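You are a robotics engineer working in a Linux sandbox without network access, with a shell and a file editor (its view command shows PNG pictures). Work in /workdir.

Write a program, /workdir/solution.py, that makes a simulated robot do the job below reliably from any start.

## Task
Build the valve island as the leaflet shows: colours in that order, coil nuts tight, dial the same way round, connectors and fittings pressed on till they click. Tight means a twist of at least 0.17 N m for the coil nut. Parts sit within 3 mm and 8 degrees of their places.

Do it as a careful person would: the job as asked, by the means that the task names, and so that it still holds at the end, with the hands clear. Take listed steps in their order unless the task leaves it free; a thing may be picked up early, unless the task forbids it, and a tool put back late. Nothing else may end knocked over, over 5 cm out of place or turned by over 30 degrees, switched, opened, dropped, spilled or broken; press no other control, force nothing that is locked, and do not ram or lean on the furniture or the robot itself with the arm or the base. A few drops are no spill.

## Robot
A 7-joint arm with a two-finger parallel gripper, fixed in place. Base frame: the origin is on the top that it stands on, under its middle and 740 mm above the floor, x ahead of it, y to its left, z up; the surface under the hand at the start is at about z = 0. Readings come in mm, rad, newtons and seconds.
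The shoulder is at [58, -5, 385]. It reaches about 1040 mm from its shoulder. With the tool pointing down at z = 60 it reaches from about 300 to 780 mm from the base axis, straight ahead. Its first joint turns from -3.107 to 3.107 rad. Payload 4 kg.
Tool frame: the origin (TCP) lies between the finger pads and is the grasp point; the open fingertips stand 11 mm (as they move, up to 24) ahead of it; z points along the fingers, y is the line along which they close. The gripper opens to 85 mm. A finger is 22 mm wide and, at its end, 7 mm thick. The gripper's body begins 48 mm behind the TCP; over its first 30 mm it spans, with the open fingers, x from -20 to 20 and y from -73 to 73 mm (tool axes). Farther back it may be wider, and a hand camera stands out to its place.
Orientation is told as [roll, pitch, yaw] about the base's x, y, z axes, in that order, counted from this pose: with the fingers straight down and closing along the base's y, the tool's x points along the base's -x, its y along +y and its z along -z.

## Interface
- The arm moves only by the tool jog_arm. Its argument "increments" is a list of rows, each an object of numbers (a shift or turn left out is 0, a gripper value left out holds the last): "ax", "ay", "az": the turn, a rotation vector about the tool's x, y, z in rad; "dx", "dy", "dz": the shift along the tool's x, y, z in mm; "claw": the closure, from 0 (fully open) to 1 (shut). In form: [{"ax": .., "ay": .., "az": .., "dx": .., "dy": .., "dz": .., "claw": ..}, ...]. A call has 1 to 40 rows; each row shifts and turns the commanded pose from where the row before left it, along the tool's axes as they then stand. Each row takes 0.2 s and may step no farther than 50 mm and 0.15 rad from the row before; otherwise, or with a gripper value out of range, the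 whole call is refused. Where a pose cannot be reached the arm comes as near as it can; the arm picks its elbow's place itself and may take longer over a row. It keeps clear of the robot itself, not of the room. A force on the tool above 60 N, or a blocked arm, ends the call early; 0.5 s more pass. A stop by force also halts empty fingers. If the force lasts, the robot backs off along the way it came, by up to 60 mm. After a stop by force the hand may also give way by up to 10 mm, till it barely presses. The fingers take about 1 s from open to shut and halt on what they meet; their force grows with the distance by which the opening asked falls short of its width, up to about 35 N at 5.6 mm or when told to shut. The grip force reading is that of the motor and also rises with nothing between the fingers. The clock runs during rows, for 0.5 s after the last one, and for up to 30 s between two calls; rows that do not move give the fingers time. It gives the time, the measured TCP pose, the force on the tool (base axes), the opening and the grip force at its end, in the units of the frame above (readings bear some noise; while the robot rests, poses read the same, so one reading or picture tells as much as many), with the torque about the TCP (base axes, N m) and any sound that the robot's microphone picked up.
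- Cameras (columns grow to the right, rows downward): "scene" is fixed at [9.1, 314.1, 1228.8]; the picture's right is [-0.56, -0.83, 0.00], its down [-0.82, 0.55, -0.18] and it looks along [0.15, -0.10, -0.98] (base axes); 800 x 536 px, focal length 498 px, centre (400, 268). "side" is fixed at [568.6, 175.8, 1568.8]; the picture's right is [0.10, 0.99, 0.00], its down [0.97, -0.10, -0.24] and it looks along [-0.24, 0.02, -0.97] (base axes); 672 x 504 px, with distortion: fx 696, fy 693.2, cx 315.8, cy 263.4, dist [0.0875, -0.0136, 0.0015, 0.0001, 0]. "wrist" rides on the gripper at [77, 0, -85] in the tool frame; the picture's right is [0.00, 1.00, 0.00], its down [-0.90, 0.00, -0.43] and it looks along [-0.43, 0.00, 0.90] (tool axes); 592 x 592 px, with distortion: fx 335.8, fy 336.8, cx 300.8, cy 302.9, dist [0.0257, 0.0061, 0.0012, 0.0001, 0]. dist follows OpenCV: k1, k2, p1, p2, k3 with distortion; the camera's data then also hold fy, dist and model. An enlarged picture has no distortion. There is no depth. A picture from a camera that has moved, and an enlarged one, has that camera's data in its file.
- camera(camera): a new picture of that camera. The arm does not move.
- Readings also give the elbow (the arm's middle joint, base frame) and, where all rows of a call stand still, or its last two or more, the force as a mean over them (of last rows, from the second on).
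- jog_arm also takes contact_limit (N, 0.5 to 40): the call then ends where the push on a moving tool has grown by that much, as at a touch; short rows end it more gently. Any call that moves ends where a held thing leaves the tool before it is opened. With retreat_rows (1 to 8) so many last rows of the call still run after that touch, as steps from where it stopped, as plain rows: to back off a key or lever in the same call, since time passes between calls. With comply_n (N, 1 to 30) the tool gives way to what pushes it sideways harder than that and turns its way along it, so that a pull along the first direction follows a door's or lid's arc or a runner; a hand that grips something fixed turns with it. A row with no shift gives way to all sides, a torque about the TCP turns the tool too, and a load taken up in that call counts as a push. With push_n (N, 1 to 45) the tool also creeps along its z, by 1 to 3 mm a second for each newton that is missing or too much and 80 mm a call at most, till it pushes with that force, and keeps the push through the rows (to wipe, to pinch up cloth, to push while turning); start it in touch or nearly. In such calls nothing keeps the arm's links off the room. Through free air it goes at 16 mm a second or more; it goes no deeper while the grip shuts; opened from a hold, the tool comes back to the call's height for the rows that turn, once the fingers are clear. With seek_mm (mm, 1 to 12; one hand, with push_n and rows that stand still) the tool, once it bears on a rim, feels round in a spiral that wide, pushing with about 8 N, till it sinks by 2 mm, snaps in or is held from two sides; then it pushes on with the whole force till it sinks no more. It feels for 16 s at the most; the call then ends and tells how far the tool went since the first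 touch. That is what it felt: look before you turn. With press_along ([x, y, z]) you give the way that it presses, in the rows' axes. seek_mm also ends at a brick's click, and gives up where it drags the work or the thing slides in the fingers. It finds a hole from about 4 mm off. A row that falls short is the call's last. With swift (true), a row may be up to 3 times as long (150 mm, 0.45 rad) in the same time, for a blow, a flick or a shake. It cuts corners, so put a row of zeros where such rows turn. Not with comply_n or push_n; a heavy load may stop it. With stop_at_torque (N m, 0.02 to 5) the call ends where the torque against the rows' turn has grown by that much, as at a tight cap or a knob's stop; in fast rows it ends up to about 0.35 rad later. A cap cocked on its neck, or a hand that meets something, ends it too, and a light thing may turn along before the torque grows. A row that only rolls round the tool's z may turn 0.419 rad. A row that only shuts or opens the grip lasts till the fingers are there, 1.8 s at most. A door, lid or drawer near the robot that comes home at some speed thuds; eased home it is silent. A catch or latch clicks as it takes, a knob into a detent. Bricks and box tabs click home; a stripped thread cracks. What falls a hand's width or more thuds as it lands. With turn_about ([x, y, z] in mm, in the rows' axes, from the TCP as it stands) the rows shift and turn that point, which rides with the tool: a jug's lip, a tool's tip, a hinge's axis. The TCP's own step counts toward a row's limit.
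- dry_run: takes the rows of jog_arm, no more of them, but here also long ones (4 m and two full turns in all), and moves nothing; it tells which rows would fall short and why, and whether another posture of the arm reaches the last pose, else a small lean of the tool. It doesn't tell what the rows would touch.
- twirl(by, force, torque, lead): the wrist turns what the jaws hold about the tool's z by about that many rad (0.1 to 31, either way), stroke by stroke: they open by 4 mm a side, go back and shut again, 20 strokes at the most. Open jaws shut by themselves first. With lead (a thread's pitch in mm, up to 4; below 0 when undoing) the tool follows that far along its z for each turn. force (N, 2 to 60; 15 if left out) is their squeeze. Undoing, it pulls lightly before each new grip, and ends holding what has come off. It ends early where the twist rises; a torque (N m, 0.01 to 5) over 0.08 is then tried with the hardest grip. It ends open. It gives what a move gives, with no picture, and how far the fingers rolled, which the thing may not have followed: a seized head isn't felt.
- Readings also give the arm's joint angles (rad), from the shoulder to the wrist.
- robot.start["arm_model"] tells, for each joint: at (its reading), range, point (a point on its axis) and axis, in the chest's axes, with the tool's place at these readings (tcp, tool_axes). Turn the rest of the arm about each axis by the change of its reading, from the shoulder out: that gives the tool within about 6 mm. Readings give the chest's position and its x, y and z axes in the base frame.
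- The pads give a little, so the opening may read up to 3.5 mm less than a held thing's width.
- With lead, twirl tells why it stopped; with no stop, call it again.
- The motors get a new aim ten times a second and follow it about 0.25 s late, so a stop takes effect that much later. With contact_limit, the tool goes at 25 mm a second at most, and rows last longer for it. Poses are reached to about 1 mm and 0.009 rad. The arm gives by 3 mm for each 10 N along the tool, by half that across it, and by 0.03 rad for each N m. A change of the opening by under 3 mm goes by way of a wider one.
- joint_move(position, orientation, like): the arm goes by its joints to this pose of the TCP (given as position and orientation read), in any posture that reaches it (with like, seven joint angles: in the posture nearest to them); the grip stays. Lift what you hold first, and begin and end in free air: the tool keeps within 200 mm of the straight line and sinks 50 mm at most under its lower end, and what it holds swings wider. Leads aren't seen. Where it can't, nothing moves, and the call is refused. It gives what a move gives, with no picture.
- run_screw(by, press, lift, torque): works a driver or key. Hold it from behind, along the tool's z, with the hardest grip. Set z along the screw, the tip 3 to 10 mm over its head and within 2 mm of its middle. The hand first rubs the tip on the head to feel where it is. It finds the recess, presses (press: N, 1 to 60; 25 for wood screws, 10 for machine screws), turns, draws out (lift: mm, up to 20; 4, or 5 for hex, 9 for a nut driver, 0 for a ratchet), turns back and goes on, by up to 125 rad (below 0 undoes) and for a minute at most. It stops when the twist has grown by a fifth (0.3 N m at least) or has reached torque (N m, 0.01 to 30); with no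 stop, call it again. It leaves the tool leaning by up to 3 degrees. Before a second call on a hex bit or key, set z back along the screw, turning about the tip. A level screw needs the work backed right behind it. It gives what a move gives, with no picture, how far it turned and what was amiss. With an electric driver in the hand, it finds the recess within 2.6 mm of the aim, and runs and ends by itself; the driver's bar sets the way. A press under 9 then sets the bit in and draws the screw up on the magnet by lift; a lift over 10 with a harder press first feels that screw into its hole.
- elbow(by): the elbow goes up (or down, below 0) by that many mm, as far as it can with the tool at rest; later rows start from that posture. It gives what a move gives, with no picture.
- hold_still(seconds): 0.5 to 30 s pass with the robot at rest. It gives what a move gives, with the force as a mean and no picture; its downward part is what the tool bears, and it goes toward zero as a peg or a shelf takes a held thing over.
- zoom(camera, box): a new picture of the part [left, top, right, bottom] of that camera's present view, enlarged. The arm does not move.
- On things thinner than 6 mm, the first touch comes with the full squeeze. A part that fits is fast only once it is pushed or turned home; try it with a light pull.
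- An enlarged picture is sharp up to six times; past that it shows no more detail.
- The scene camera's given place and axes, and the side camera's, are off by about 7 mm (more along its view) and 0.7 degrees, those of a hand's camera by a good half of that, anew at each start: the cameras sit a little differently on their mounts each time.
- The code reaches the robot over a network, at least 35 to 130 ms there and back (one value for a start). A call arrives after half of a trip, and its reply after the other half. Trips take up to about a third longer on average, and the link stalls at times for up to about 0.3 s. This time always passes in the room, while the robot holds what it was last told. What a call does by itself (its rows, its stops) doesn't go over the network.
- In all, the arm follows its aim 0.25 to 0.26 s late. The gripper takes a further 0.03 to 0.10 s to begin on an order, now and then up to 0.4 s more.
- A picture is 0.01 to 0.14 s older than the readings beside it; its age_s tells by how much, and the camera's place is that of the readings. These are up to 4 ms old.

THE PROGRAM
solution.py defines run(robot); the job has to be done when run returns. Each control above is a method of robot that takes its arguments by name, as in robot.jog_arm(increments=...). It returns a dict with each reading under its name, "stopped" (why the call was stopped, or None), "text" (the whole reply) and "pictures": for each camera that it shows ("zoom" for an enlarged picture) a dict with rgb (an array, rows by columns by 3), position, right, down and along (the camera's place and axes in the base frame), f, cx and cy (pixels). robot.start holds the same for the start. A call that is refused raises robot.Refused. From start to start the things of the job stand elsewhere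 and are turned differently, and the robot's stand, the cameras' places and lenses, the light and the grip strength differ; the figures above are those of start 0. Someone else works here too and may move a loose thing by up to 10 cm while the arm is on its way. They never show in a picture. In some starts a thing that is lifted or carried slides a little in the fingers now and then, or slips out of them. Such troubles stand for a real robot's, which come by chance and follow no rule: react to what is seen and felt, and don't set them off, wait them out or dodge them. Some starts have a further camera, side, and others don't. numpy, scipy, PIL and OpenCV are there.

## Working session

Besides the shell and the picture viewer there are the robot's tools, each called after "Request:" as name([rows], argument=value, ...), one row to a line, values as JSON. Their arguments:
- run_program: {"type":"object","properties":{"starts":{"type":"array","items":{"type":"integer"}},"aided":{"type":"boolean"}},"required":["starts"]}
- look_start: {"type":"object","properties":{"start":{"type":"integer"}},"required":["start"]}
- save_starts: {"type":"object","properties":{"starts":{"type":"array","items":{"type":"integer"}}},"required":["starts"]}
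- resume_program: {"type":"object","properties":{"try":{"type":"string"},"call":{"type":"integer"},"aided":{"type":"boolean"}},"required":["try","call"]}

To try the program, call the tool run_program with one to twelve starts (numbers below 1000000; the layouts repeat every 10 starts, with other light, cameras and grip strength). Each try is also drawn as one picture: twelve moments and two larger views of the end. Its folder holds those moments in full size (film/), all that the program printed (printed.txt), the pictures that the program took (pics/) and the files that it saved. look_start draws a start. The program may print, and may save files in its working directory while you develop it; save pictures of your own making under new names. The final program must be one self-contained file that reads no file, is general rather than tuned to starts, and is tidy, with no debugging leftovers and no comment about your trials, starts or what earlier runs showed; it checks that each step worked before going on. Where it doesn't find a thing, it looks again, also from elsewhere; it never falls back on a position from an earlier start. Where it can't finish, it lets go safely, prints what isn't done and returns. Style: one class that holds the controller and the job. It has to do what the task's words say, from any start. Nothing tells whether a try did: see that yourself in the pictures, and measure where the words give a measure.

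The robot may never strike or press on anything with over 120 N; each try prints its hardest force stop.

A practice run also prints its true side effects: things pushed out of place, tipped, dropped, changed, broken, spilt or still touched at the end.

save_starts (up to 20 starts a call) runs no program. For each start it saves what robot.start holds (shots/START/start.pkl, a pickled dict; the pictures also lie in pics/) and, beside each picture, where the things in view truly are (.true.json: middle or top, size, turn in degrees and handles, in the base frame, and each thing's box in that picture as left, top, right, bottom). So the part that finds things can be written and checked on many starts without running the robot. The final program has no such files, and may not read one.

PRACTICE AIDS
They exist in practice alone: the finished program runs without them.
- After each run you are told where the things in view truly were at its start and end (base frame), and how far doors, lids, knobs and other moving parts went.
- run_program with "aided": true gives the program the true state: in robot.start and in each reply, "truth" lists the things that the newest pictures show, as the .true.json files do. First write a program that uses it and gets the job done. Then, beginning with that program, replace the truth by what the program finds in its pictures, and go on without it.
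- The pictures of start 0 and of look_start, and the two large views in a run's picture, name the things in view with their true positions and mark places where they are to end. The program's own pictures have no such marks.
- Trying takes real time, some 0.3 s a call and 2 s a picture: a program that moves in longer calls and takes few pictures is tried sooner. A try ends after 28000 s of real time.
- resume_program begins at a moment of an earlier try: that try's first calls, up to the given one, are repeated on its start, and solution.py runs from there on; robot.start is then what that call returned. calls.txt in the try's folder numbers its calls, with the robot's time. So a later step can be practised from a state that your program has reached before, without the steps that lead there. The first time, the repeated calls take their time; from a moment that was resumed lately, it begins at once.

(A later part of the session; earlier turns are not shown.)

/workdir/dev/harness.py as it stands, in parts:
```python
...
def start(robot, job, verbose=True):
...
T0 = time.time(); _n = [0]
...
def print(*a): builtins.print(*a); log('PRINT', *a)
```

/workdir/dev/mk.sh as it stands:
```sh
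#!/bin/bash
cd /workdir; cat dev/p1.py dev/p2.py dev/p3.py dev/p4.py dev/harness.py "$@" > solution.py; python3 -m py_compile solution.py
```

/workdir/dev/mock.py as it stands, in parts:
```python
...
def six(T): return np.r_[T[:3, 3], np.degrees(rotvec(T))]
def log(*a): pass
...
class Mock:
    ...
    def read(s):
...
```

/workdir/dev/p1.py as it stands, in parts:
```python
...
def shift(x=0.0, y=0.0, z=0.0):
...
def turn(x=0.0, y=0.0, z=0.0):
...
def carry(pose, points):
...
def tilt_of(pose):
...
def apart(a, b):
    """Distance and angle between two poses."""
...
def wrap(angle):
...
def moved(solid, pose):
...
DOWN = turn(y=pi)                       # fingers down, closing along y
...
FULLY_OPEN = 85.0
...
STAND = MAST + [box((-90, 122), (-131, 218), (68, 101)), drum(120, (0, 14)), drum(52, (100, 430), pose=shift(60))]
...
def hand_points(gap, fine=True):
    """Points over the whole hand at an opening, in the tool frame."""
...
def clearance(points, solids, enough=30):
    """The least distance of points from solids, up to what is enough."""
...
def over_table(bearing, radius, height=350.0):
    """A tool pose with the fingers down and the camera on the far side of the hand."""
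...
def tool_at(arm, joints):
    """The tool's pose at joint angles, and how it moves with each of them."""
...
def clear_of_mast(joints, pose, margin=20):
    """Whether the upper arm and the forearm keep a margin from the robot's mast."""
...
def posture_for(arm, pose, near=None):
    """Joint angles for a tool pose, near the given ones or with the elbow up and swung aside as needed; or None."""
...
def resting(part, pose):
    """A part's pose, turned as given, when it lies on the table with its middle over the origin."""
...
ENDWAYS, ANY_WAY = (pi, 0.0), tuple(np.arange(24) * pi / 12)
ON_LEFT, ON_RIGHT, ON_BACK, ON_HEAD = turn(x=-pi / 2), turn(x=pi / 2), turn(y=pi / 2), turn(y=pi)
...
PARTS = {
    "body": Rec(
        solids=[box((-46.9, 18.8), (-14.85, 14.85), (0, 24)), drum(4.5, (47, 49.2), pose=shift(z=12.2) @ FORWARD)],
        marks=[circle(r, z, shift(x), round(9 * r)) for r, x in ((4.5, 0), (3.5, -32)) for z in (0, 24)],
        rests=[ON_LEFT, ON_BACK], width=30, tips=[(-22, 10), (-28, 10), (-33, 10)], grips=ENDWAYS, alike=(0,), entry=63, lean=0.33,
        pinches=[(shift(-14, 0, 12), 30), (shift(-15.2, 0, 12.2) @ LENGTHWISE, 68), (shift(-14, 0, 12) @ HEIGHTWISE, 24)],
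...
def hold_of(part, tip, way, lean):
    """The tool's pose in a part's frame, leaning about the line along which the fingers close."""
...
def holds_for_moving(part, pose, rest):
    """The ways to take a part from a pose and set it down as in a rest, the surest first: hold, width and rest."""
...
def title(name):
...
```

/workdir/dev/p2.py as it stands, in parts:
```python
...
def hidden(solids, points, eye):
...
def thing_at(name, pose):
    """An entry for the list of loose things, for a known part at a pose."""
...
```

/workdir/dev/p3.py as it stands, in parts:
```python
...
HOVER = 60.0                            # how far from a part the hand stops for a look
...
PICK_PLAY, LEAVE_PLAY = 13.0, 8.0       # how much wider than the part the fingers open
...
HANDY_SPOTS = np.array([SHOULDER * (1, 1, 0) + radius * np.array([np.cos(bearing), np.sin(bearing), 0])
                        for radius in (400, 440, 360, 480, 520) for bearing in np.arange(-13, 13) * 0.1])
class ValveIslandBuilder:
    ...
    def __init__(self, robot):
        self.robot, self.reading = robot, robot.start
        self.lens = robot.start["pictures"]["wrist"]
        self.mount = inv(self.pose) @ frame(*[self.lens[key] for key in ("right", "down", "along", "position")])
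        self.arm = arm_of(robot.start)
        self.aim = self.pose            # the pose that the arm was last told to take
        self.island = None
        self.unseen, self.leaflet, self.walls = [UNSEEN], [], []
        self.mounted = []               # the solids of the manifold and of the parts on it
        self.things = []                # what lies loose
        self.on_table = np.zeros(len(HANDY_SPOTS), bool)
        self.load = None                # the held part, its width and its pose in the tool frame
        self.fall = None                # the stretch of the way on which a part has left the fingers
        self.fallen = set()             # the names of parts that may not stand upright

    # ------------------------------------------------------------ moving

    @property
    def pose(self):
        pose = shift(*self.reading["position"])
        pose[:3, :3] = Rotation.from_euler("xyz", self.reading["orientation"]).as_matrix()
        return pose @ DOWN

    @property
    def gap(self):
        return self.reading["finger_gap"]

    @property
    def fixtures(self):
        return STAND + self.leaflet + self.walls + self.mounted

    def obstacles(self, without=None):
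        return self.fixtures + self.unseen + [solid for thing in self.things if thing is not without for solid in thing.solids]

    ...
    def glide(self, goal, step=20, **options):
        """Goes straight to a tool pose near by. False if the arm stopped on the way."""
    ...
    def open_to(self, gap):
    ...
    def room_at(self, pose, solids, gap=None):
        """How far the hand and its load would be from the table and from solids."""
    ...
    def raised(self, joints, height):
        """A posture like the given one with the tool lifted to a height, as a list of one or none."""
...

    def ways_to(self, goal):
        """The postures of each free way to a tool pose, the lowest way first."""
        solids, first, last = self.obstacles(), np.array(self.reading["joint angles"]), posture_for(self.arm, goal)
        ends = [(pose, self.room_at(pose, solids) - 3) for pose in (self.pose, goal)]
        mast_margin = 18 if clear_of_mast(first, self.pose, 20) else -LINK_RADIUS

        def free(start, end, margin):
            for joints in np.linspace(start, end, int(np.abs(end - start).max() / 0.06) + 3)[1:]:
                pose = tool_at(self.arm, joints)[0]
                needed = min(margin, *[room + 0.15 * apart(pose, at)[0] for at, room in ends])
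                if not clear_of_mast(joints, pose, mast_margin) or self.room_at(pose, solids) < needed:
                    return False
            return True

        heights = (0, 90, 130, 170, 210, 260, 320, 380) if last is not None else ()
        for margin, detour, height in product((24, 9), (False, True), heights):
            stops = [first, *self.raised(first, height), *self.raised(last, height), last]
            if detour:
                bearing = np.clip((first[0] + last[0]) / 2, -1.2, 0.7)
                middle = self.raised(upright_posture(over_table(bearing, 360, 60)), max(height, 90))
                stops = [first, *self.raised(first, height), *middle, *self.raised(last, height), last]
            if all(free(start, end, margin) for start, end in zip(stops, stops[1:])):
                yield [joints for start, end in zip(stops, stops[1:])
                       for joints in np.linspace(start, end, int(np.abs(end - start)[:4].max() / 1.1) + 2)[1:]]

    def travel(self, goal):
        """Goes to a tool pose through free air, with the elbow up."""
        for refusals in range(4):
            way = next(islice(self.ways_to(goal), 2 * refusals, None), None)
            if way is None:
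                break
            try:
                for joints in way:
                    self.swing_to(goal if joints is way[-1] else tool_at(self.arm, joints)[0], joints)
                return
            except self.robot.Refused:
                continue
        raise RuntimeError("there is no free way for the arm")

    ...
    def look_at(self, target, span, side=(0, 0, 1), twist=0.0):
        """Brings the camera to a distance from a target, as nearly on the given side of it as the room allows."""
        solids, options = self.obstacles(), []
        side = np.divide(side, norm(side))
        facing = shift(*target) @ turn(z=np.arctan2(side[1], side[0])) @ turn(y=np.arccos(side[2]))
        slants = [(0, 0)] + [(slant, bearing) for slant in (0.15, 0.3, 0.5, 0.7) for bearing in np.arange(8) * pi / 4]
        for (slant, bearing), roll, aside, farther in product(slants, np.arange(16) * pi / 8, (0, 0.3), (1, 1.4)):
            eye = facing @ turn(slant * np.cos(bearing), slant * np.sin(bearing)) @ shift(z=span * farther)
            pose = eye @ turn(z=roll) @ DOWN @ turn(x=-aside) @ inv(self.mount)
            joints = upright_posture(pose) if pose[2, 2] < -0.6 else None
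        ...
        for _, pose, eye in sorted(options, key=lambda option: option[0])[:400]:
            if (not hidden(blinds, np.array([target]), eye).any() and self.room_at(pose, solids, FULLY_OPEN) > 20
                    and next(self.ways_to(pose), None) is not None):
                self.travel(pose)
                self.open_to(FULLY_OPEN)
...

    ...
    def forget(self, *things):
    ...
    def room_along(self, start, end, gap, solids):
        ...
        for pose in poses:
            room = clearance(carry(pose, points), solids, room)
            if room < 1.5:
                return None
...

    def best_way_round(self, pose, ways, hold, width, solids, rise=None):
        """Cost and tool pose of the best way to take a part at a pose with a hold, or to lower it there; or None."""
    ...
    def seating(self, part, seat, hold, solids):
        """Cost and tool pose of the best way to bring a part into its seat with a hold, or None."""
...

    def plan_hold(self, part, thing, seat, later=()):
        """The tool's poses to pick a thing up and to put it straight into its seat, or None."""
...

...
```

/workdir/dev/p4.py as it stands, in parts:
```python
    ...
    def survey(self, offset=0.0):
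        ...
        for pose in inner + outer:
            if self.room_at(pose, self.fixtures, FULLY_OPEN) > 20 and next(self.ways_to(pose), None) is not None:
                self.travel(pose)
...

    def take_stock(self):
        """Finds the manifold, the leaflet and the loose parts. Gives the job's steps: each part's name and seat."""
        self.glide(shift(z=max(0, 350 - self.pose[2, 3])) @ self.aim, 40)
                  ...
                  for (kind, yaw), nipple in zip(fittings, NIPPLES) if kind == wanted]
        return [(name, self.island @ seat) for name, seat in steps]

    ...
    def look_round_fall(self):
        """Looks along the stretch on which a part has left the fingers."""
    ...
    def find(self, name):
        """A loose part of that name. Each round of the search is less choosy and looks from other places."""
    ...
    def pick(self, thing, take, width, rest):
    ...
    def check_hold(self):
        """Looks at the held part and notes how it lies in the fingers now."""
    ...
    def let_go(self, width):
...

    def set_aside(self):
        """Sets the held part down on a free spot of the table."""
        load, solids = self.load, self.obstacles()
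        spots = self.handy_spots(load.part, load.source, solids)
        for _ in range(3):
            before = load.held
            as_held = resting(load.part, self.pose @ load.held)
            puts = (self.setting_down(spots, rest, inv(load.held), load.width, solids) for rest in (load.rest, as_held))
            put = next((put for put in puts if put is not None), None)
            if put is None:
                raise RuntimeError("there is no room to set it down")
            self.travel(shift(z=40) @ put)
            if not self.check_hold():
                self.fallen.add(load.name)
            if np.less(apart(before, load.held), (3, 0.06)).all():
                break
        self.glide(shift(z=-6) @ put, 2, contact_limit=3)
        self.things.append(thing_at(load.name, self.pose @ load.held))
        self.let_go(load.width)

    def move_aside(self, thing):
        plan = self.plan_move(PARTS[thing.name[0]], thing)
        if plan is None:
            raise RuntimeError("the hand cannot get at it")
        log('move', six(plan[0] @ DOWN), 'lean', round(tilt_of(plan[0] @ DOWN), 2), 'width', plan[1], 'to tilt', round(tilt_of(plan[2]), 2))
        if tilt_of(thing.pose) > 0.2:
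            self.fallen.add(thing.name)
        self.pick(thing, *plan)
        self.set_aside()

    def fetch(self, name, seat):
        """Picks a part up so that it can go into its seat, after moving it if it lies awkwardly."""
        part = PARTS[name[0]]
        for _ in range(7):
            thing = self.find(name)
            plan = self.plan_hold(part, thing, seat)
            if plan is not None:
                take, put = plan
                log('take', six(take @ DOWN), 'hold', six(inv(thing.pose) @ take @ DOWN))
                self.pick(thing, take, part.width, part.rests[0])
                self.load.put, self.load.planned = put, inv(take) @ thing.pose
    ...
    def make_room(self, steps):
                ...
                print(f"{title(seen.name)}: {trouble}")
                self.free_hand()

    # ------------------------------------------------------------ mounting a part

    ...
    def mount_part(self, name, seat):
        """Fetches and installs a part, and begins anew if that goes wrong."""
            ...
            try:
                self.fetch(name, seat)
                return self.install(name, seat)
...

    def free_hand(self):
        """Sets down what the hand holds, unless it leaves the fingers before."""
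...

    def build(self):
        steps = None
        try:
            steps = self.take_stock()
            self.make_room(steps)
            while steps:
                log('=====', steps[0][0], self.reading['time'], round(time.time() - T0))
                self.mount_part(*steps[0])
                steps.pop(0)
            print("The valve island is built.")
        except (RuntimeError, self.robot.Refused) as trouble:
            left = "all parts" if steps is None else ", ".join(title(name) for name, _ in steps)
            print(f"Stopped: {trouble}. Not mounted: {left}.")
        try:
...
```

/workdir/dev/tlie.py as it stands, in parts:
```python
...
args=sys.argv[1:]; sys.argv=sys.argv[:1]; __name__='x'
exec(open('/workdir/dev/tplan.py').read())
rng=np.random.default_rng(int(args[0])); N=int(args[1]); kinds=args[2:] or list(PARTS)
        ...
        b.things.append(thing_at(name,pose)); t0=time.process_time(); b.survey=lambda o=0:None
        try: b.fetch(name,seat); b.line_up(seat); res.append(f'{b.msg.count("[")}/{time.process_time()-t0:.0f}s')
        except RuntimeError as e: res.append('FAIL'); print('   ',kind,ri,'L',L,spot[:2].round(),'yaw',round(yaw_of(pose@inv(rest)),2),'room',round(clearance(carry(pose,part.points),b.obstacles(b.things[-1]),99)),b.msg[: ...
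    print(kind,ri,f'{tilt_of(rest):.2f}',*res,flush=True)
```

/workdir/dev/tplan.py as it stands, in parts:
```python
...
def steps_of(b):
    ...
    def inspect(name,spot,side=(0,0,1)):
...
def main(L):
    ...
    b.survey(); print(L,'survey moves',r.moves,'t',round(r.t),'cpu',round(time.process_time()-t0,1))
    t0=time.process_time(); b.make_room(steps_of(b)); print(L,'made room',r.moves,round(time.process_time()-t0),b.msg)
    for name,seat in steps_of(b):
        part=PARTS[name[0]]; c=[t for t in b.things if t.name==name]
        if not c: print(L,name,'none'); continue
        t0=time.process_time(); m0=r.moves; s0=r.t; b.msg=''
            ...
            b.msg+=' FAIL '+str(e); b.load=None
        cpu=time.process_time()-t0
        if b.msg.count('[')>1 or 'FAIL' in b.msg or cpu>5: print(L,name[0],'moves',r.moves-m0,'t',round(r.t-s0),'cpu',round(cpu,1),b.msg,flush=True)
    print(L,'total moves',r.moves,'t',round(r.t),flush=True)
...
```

```bash
cd /workdir; python3 - <<'E'
s=open('dev/p3.py').read()
i=s.index("    def plan_hold(self")
s=s[:i]+'''    def plan_hold(self, name, pose, solids, later=()):
        """The tool's poses to pick a part up from a pose and to put it straight into its next seat, or None."""
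        part, seat, best = PARTS[name[0]], next(seat for own, seat in self.steps if own == name), (np.inf, None)
        holds = [(abs(lean) + 0.1 * rank + 0.03 * abs(wrap(way - pi)), hold_of(part, tip, way, lean))
                 for (rank, tip), way, lean in product(enumerate(part.tips), part.grips, np.arange(-8, 9) * 0.04)]
        for cost, hold in sorted(holds, key=lambda option: option[0]):
            if cost > best[0] or tilt_of(pose) > 0.2:
                break
            put = self.seating(part, seat, hold, solids)
            take = put and self.best_way_round(pose, part.alike, hold, part.width, [*solids, *later])
            if take and cost + put[0] + take[0] < best[0]:
                best = cost + put[0] + take[0], (take[1], put[1])
        return best[1]

    def takes(self, part, pose, tilt, solids):
        """Hold, width and rest of each way to take a part from a pose and set it down tilted less than so; upright first."""
        for rest in sorted((rest for rest in part.rests if tilt_of(rest) < tilt), key=tilt_of):
            for hold, width, end in holds_for_moving(part, pose, rest):
                if self.best_way_round(pose, (0,), hold, width, solids):
                    yield hold, width, end

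    def settings(self, part, source, rest, hold, width, solids):
        """The tool's poses to set a part down on free spots within easy reach; near and roomy spots first."""
        rooms = [clearance(spot[None] + [[0, 0, 15], [0, 0, 90]], solids + self.finished, 110) for spot in HANDY_SPOTS]
        spots = [(norm(spot - source) - 6 * room, tuple(spot)) for spot, room, seen in zip(HANDY_SPOTS, rooms, self.on_table)
                 if seen and room > part.radius + 28 and norm(spot - source) > 40]
        rest = shift(z=max(0, 2 - carry(rest @ hold, hand_points(round(width), False))[:, 2].min())) @ rest
        for _, spot in sorted(spots)[:24:2]:
            puts = [self.best_way_round(shift(*spot) @ rest, ways, hold, width, solids, 50) for ways in np.reshape(ANY_WAY, (4, -1))]
            yield from (put for _, put in sorted(filter(None, puts), key=lambda option: option[0]))

    def leads_on(self, name, pose, solids):
        """Whether a part could be mounted from a pose, or else be turned more upright."""
        if tilt_of(pose) < 0.2:
            return self.plan_hold(name, pose, solids, self.finished) is not None
        return any(self.takes(PARTS[name[0]], pose, tilt_of(pose) - 0.4, solids))

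    def plan_move(self, thing):
        """A way to pick a thing up and set it down more upright, or else handier: tool pose, width and rest; or None."""
        part, solids = PARTS[thing.name[0]], self.obstacles(thing)
        for hold, width, rest in self.takes(part, thing.pose, tilt_of(thing.pose) + 0.6, solids):
            if (next(self.settings(part, thing.spot, rest, hold, width, solids), None) is not None
                    and self.can_reach(thing.pose @ hold @ shift(z=-HOVER))):
                return thing.pose @ hold, width, rest
        return None

    def plan_setting(self):
        """The tool's pose to set the held part down: as meant and with a way on from there if that can be, else as it is."""
        load, solids = self.load, self.obstacles()
        for rest, choosy in ((load.rest, True), (load.rest, False), (resting(load.part, self.pose @ load.held), False)):
            for put in islice(self.settings(load.part, load.source, rest, inv(load.held), load.width, solids), 20):
                if (not choosy or self.leads_on(load.name, put @ load.held, solids)) and self.can_reach(shift(z=40) @ put):
                    return put
        raise RuntimeError("there is no room to set it down")
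'''
s=s.replace('''    def travel(self, goal):''','''    def can_reach(self, goal):
        return next(self.ways_to(goal), None) is not None

    def travel(self, goal):''')
s=s.replace('''            if (not hidden(blinds, np.array([target]), eye).any() and self.room_at(pose, solids, FULLY_OPEN) > 20
                    and next(self.ways_to(pose), None) is not None):''','''            if not hidden(blinds, np.array([target]), eye).any() and self.room_at(pose, solids, FULLY_OPEN) > 20 and self.can_reach(pose):''')
s=s.replace('''        self.things = []                # what lies loose
''','''        self.steps = []                 # the name and the seat of each part that is still to be mounted
        self.things = []                # what lies loose
''')
s=s.replace('''    def obstacles(self, without=None):''','''    @property
    def finished(self):
        """The solids that the island will have gained in the end."""
        return [moved(solid, seat) for name, seat in self.steps for solid in PARTS[name[0]].solids]

    def obstacles(self, without=None):''')
s=s.replace('''        rooms = [clearance(spot[None] + [[0, 0, 15], [0, 0, 90]], solids + self.finished, 110) for spot in HANDY_SPOTS]
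''','''        around = solids + self.finished
        rooms = [clearance(spot[None] + [[0, 0, 15], [0, 0, 90]], around, 110) for spot in HANDY_SPOTS]
''')
open('dev/p3.py','w').write(s)
s=open('dev/p4.py').read()
s=s.replace("and next(self.ways_to(pose), None) is not None:","and self.can_reach(pose):")
a=s.index("    def set_aside(self):"); b=s.index("    # ------------------------------------------------------------ mounting a part")
s=s[:a]+'''    def set_aside(self):
        """Sets the held part down on a free spot of the table."""
        load = self.load
        for _ in range(3):
            before, put = load.held, self.plan_setting()
            self.travel(shift(z=40) @ put)
            if not self.check_hold():
                self.fallen.add(load.name)
            if np.less(apart(before, load.held), (3, 0.06)).all():
                break
        self.glide(shift(z=-6) @ put, 2, contact_limit=3)
        self.things.append(thing_at(load.name, self.pose @ load.held))
        self.let_go(load.width)

    def move_aside(self, thing):
        plan = self.plan_move(thing)
        if plan is None:
            raise RuntimeError("the hand cannot get at it")
        log('move', six(plan[0] @ DOWN), 'lean', round(tilt_of(plan[0] @ DOWN), 2), 'width', plan[1], 'to tilt', round(tilt_of(plan[2]), 2))
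        if tilt_of(thing.pose) > 0.2:
            self.fallen.add(thing.name)
        self.pick(thing, *plan)
        self.set_aside()

    def fetch(self, name):
        """Picks a part up so that it can go into its seat, after moving it if it lies awkwardly."""
        part = PARTS[name[0]]
        for _ in range(7):
            thing = self.find(name)
            plan = self.plan_hold(name, thing.pose, self.obstacles(thing))
            if plan is not None:
                take, put = plan
                log('take', six(take @ DOWN), 'hold', six(inv(thing.pose) @ take @ DOWN))
                self.pick(thing, take, part.width, part.rests[0])
                self.load.put, self.load.planned = put, inv(take) @ thing.pose
                return
            self.move_aside(thing)
        raise RuntimeError("the hand cannot get hold of it")

    def make_room(self):
        """Moves away the parts that the hand could no longer pick up once the island has grown beside them."""
        finished = self.finished
        for seen in [thing for thing in self.things if clearance(thing.spot[None] + [0, 0, 50], finished, 100) < 100]:
            try:
                thing = self.inspect(seen.name, seen.spot)
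                if thing is not None and not self.leads_on(thing.name, thing.pose, self.obstacles(thing)):
                    self.move_aside(thing)
            except RuntimeError as trouble:
                print(f"{title(seen.name)}: {trouble}")
                self.free_hand()

'''+s[b:]
s=s.replace("self.fetch(name, seat)","self.fetch(name)")
s=s.replace('''        """Finds the manifold, the leaflet and the loose parts. Gives the job's steps: each part's name and seat."""''','''        """Finds the manifold, the leaflet and the loose parts, and lists the job's steps."""''')
s=s.replace("        return [(name, self.island @ seat) for name, seat in steps]","        self.steps = [(name, self.island @ seat) for name, seat in steps]")
a=s.index("    def build(self):"); b=s.index("        try:\n            self.free_hand()\n            self.travel(over_table(-0.6")
s=s[:a]+'''    def build(self):
        try:
            self.take_stock()
            self.make_room()
            while self.steps:
                log('=====', self.steps[0][0], self.reading['time'], round(time.time() - T0))
                self.mount_part(*self.steps[0])
                self.steps.pop(0)
            print("The valve island is built.")
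        except (RuntimeError, self.robot.Refused) as trouble:
            print(f"Stopped: {trouble}. Not mounted: {', '.join(title(name) for name, _ in self.steps) or 'all parts'}.")
'''+s[b:]
open('dev/p4.py','w').write(s)
s=open('dev/tplan.py').read()
s=s.replace("b.make_room(steps_of(b))","b.steps=steps_of(b); b.make_room()").replace("b.fetch(name,seat)","b.fetch(name)").replace("        cpu=time.process_time()-t0\n","        cpu=time.process_time()-t0; b.steps.pop(0)\n").replace("count('[')>1","count('[')>2").replace("if not c: print(L,name,'none'); continue","if not c: print(L,name,'none'); b.steps.pop(0); continue")
open('dev/tplan.py','w').write(s)
s=open('dev/tlie.py').read()
s=s.replace("b.fetch(name,seat)","b.steps=steps[k:]; b.fetch(name)").replace('b.msg.count("[")','b.msg.count("[")//2').replace("except RuntimeError as e: res","except RuntimeError as e: import traceback; e=str(e)+' '+str([f.name for f in traceback.extract_tb(e.__traceback__)][1:]); res")
open('dev/tlie.py','w').write(s)
E
(timeout 560 python3 dev/tlie.py 1 8 body coil nut > /tmp/a.txt 2>&1 &  timeout 560 python3 dev/tlie.py 2 8 connector silencer cap gauge > /tmp/b.txt 2>&1; wait); cat /tmp/a.txt /tmp/b.txt | cut -c1-400
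```

```text
body 0 0.00 1/1s 1/1s 1/1s 2/2s 1/1s 1/1s 1/1s 1/1s
body 1 1.57 3/2s 2/2s 2/3s 2/2s 2/2s 3/2s 3/4s 2/2s
    body 2 L 9 [333. 585.] yaw -3.13 room 9  [1.57>1.57 lean 0.00 w24 at [333. 585.]] [1.57>0.00 lean 0.69 w30 at [210. 450.]] there is no free way for the arm ['fetch', 'move_aside', 'picked', 'pick', 'travel']
body 2 1.57 2/2s 2/2s FAIL 2/2s 3/3s 3/3s 3/3s 3/3s
coil 0 0.00 2/1s 1/0s 1/0s 1/0s 1/1s 1/0s 1/0s 1/1s
coil 1 1.57 2/2s 3/3s 3/2s 3/2s 3/2s 2/1s 3/3s 2/1s
coil 2 1.57 2/2s 2/1s 3/2s 3/2s 3/2s 2/3s 3/4s 3/2s
    coil 3 L 3 [476. 378.] yaw 2.52 room 99  [1.57>0.00 lean 0.49 w28 at [476. 378.]] there is no free way for the arm ['fetch', 'move_aside', 'picked', 'pick', 'travel']
coil 3 1.57 2/2s 2/1s 2/2s 3/2s FAIL 2/1s 3/2s 2/1s
coil 4 2.77 3/2s 3/2s 4/4s 3/2s 3/2s 3/2s 3/4s 3/2s
    coil 5 L 6 [108. 176.] yaw -0.2 room 38  the hand cannot get at it ['fetch', 'move_aside']
coil 5 3.14 3/2s 3/2s 3/2s FAIL 3/4s 3/2s 3/3s 3/2s
nut 0 0.00 1/1s 1/1s 1/1s 1/1s 1/1s 2/3s 1/1s 2/3s
nut 1 1.57 3/3s 3/4s 3/3s 3/5s 3/4s 2/2s 2/2s 2/2s
    connector 0 L 9 [186. 134.] yaw 1.05 room 29  the hand cannot get at it ['fetch', 'move_aside']
connector 0 0.00 1/1s FAIL 1/1s 1/1s 2/2s 1/1s 1/1s 2/3s
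connector 1 1.00 2/2s 2/1s 2/1s 2/2s 2/2s 3/3s 2/2s 2/2s
connector 2 1.57 2/2s 2/2s 2/2s 2/2s 2/4s 2/2s 3/2s 2/2s
connector 3 1.57 2/2s 2/2s 3/3s 2/2s 3/3s 3/2s 3/2s 3/5s
connector 4 1.57 2/2s 2/2s 2/2s 2/3s 2/3s 3/3s 2/2s 2/1s
connector 5 3.14 3/3s 3/3s 3/4s 3/2s 3/4s 3/3s 3/3s 4/4s
silencer 0 0.00 1/2s 1/1s 1/2s 1/2s 1/1s 1/2s 1/1s 1/2s
silencer 1 1.66 2/3s 3/6s 2/4s 2/4s 2/3s 2/4s 2/4s 2/3s
silencer 2 3.14 3/4s 3/5s 3/15s 3/5s 3/5s 3/6s 3/5s 3/5s
cap 0 0.00 1/0s 1/0s 1/1s 1/1s 1/0s 1/0s 1/0s 1/0s
cap 1 1.50 2/1s 2/1s 2/2s 2/1s 3/3s 2/1s 2/1s 2/1s
cap 2 3.14 3/2s 3/3s 3/3s 3/2s 3/2s 3/2s 3/4s 3/3s
gauge 0 0.00 1/6s 1/1s 1/1s 1/1s 1/1s 1/1s 1/1s 1/0s
gauge 1 1.03 2/2s 2/3s 2/2s 2/2s 2/1s 2/1s 2/3s 2/2s
```

```bash
cd /workdir; python3 - <<'E'
s=open('dev/p3.py').read()
s=s.replace('''    def ways_to(self, goal):
        """The postures of each free way to a tool pose, the lowest way first."""''','''    def ways_to(self, goal, gap=None):
        """The postures of each free way to a tool pose, the lowest way first."""''')
s=s.replace("ends = [(pose, self.room_at(pose, solids) - 3)","ends = [(pose, self.room_at(pose, solids, gap) - 3)")
s=s.replace("or self.room_at(pose, solids) < needed:","or self.room_at(pose, solids, gap) < needed:")
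s=s.replace('''    def can_reach(self, goal):
        return next(self.ways_to(goal), None) is not None''','''    def can_reach(self, goal, gap=None):
        return any(self.ways_to(goal, gap))''')
s=s.replace("self.can_reach(thing.pose @ hold @ shift(z=-HOVER))):","self.can_reach(thing.pose @ hold @ shift(z=-HOVER), width + PICK_PLAY)):")
open('dev/p3.py','w').write(s)
s=open('dev/p4.py').read()
s=s.replace("            if plan is not None:\n                take, put = plan","            if plan is not None and self.can_reach(plan[0] @ shift(z=-HOVER), part.width + PICK_PLAY):\n                take, put = plan")
open('dev/p4.py','w').write(s)
E
(timeout 280 python3 dev/tlie.py 1 8 body coil > /tmp/a.txt 2>&1 &  timeout 280 python3 dev/tlie.py 3 6 gauge > /tmp/b.txt 2>&1; wait); grep -A1 '^  ' /tmp/a.txt | cut -c1-400; cat /tmp/b.txt | cut -c1-400
```

```text
    body 2 L 9 [333. 585.] yaw -3.13 room 9  [1.57>1.57 lean 0.00 w24 at [333. 585.]] [1.57>0.00 lean 0.69 w30 at [210. 450.]] there is no room to set it down ['fetch', 'move_aside', 'set_aside', 'plan_setting']
body 2 1.57 2/2s 2/2s FAIL 2/2s 3/3s 3/3s 3/3s 3/3s
gauge 0 0.00 1/1s 2/7s 1/1s 1/1s 1/1s 1/1s
gauge 1 1.03 2/3s 2/2s 2/2s 2/1s 2/2s 2/2s
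gauge 2 1.57 2/1s 2/3s 2/2s 2/2s 2/3s 2/1s
gauge 3 3.14 3/3s 3/3s 3/3s 3/3s 3/5s 3/5s
```

```bash
cd /workdir; cat > /tmp/dbg.py <<'E'
import sys
src=open('/workdir/dev/tlie.py').read()
src=src.replace("res.append('FAIL');","res.append('FAIL'); dbg(b);")
def dbg(b):
    print('q',b.robot.q.round(2),'pose',six(b.pose@DOWN),'mast',[clear_of_mast(b.robot.q,b.pose,m) for m in (0,10,20,32)],'room',b.room_at(b.pose,b.obstacles()))
    l=b.load
    if l is None: return
    for put in islice(b.settings(l.part,l.source,l.rest,inv(l.held),l.width,b.obstacles()),4):
        q=posture_for(b.arm,shift(z=40)@put); print(six(put@DOWN),q)
    print([len(b.raised(b.robot.q,h)) for h in (90,130,170,210,260,320,380)])
sys.argv=['x','1','8','body']
exec(src)
E
python3 /tmp/dbg.py | cut -c1-250
```

```text
body 0 0.00 1/1s 1/1s 1/1s 2/3s 1/1s 1/1s 1/1s 1/1s
body 1 1.57 3/3s 2/3s 2/4s 2/3s 2/2s 3/3s 3/5s 2/3s
q [ 1.45  1.11 -0.5   1.56  1.11  1.3  -2.79] pose [159.35 464.15  92.39 -55.83   7.35 156.03] mast [True, True, True, True] room 7.26997964463385
[ 530.59 -216.1    26.72   13.25  -49.43   28.01] [-1.47  1.39 -0.87  1.85 -0.12  0.16 -1.31]
[ 527.87 -195.46   26.72   -6.63  -50.33  -14.01] [-0.63  1.16 -0.13  2.35  0.17 -1.21 -2.91]
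[ 247.35 -372.82   26.72   76.96   -0.    162.72] [-0.6   1.23  0.22  1.35  0.37  1.29  0.51]
[ 246.43 -379.86   26.72   71.05   -9.35  150.23] [-0.74  1.29  0.16  1.15  0.29  1.48  0.44]
[0, 1, 1, 1, 1, 1, 1]
    body 2 L 9 [333. 585.] yaw -3.13 room 9  [1.57>1.57 lean 0.00 w24 at [333. 585.]] [1.57>0.00 lean 0.69 w30 at [210. 450.]] there is no room to set it down ['fetch', 'move_aside', 'set_aside', 'plan_setting']
body 2 1.57 2/3s 2/2s FAIL 2/2s 3/4s 3/4s 3/5s 3/4s
```

```bash
cd /workdir; cat > /tmp/dbg.py <<'E'
import sys
src=open('/workdir/dev/tlie.py').read()
src=src.replace("res.append('FAIL');","res.append('FAIL'); dbg(b);")
def dbg(b):
    l=b.load; S=b.obstacles()
    put=list(islice(b.settings(l.part,l.source,l.rest,inv(l.held),l.width,S),4))[2]
    last=posture_for(b.arm,shift(z=40)@put); first=b.robot.q
    for h in (130,260):
        stops=[first,*b.raised(first,h),*b.raised(last,h),last]
        for s,e in zip(stops,stops[1:]):
            print(h,s.round(2),[ (round(b.room_at(tool_at(b.arm,j)[0],S)),int(clear_of_mast(j,tool_at(b.arm,j)[0],18))) for j in np.linspace(s,e,10)])
    print([i for i,s in enumerate(S) if b.room_at(b.pose,[s])<12],len(STAND),len(b.fixtures))
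sys.argv=['x','1','8','body']
exec(src)
E
python3 /tmp/dbg.py | cut -c1-250 | tail -9
```

```text
130 [ 1.45  1.11 -0.5   1.56  1.11  1.3  -2.79] [(7, 1), (7, 1), (7, 1), (7, 1), (7, 1), (7, 1), (7, 1), (7, 1), (7, 1), (7, 1)]
130 [ 1.42  1.05 -0.56  1.56  1.1   1.37 -2.76] [(7, 1), (30, 1), (30, 1), (29, 1), (-27, 1), (-42, 1), (-36, 1), (13, 1), (30, 1), (30, 1)]
130 [-0.6   1.11  0.22  1.39  0.38  1.36  0.55] [(30, 1), (30, 1), (30, 1), (30, 1), (30, 1), (30, 1), (30, 1), (30, 1), (30, 1), (30, 1)]
260 [ 1.45  1.11 -0.5   1.56  1.11  1.3  -2.79] [(7, 1), (7, 1), (7, 1), (7, 1), (7, 1), (7, 1), (7, 1), (7, 1), (7, 1), (7, 1)]
260 [ 1.31  0.89 -0.8   1.51  1.06  1.63 -2.63] [(7, 1), (30, 1), (30, 1), (30, 1), (30, 1), (3, 1), (8, 1), (30, 1), (30, 1), (30, 1)]
260 [-0.59  0.88  0.23  1.39  0.41  1.56  0.65] [(30, 1), (30, 1), (30, 1), (30, 1), (30, 1), (30, 1), (30, 1), (30, 1), (30, 1), (30, 1)]
[9] 5 36
    body 2 L 9 [333. 585.] yaw -3.13 room 9  [1.57>1.57 lean 0.00 w24 at [333. 585.]] [1.57>0.00 lean 0.69 w30 at [210. 450.]] there is no room to set it down ['fetch', 'move_aside', 'set_aside', 'plan_setting']
body 2 1.57 2/2s 2/2s FAIL 2/2s 3/3s 3/3s 3/3s 3/3s
```

```bash
cd /workdir; python3 - <<'E'
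s=open('dev/p3.py').read()
s=s.replace('''            room = clearance(carry(pose, points), solids, room)
            if room < 1.5:''','''            room = clearance(carry(pose, points), solids, room)
            if room < 1.5 or clearance(carry(pose, points), self.walls, 12) < 12:''')
s=s.replace("in self.takes(part, thing.pose, tilt_of(thing.pose) + 0.6, solids):","in islice(self.takes(part, thing.pose, tilt_of(thing.pose) + 0.6, solids), 60):")
open('dev/p3.py','w').write(s)
E
(timeout 500 python3 dev/tlie.py 11 10 body coil nut cap > /tmp/a.txt 2>&1 &  timeout 500 python3 dev/tlie.py 12 10 connector gauge silencer > /tmp/b.txt 2>&1; wait); cat /tmp/a.txt /tmp/b.txt | grep -E '^  |[0-9][0-9]s' | cut -c1-330; tail -qn1 /tmp/a.txt /tmp/b.txt
```

```text
    body 1 L 5 [199. 147.] yaw 2.09 room 7  the hand cannot get at it ['fetch', 'move_aside']
nut 0 0.00 1/1s 2/3s 1/1s 1/1s 1/1s 1/1s 1/1s 1/1s 1/1s 1/1s
gauge 2 1.57 4/6s 2/2s 3/6s 2/2s 2/2s 2/4s 2/1s 2/1s 2/4s 2/1s
```

```bash
cd /workdir
cat > dev/tort.py <<'E'
def near_truth(b, spot):
    for t in b.robot.truth or []:
        t = t if isinstance(t, dict) else {}
        if 'centre' in t and np.hypot(t['centre'][0] - spot[0], t['centre'][1] - spot[1]) < 35: log('      truth', {k: v for k, v in t.items() if k in ('name', 'centre', 'yaw', 'tilt', 'size')})
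def right_it(b, name, spot, flip):
    part = PARTS[name[0]]
    for i in range(7):
        thing = b.inspect(name, spot); near_truth(b, spot)
        if thing is None:
            log('TT', name, 'NOT PROVEN', [(t.name, round(t.unlike[name], 1)) for t in b.things if norm(t.spot - spot) < 30]); return False
        log('TT', name, 'tilt', round(tilt_of(thing.pose), 2), thing.spot[:2])
        if flip and abs(tilt_of(thing.pose) - 1.57) < 0.2:
            solids = b.obstacles(thing); head = resting(part, ON_HEAD)
            for hold, width, end in holds_for_moving(part, thing.pose, head):
                if b.best_way_round(thing.pose, (0,), hold, width, solids) and next(b.settings(part, thing.spot, end, hold, width, solids), None) is not None and b.can_reach(thing.pose @ hold @ shift(z=-HOVER), width + PICK_PLAY):
                    log('TT flipping'); b.pick(thing, thing.pose @ hold, width, end); b.set_aside(); spot = b.things[-1].spot; flip = False; break
            if not flip:
                b.forget(b.things[-1]); continue
        if tilt_of(thing.pose) < 0.2: return True
        b.move_aside(thing); spot = b.things[-1].spot
def torture(b):
    rng = np.random.default_rng(int(b.robot.start['pictures']['wrist']['rgb'].sum()))
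    b.take_stock()
    stack = round(b.island[1, 3]) in (210, 10, 110)
    pick = [0, 4, 8, 12] if stack else [16, 18, 19]
    order = [b.steps[i] for i in pick]; b.steps = order + [s for i, s in enumerate(b.steps) if i not in pick]
    for name, seat in order:
        log('=====', name, b.reading['time'])
        for n in range(1 if stack else 2):
            try:
                b.fetch(name); known = [t.spot for t in b.things]; put = b.plan_setting()
                pose = shift(z=75) @ put @ turn(y=rng.choice([-1, 1]) * rng.uniform(0.55, 0.75)) @ turn(x=rng.uniform(-0.3, 0.3))
                for k in range(8):
                    cand = shift(*put[:3, 3]) @ turn(z=k * pi / 4) @ shift(*-put[:3, 3]) @ pose
                    if b.room_at(cand, b.obstacles(), 85) > 10 and b.can_reach(cand): break
                b.travel(cand); b.load = None; b.open_to(85); b.rest()
                b.fall = (cand[:3, 3], cand[:3, 3]); b.fallen.add(name); b.look_round_fall()
                new = sorted([t for t in b.things if all(norm(t.spot - k) > 25 for k in known)], key=lambda t: norm(t.spot - cand[:3, 3]))
                log('TT dropped', name, cand[:3, 3], [(t.name, round(t.unlike[name], 1), t.spot[:2]) for t in new])
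                if new: log('TT result', name, right_it(b, name, new[0].spot, name[0] != 'body' and (name[0] == 'nut' or rng.random() < 0.5)))
            except RuntimeError as e:
                log('TT TROUBLE', name, e); b.free_hand()
        try: b.mount_part(name, seat)
        except RuntimeError as e:
            log('TT MOUNT FAILED', name, e); b.free_hand()
            if stack: return
        b.steps.pop(0)
def run(robot): start(robot, torture)
E
dev/mk.sh dev/tort.py; python3 - <<'E'
import pickle,glob
f=glob.glob('/workdir/runs/*/s*.pkl')[:1]; print(f)
E
grep -n "truth" /workdir/runs/02*/log.txt | head -3 | cut -c1-300
```

```text
['/workdir/runs/009_start23/s5.pkl']
```

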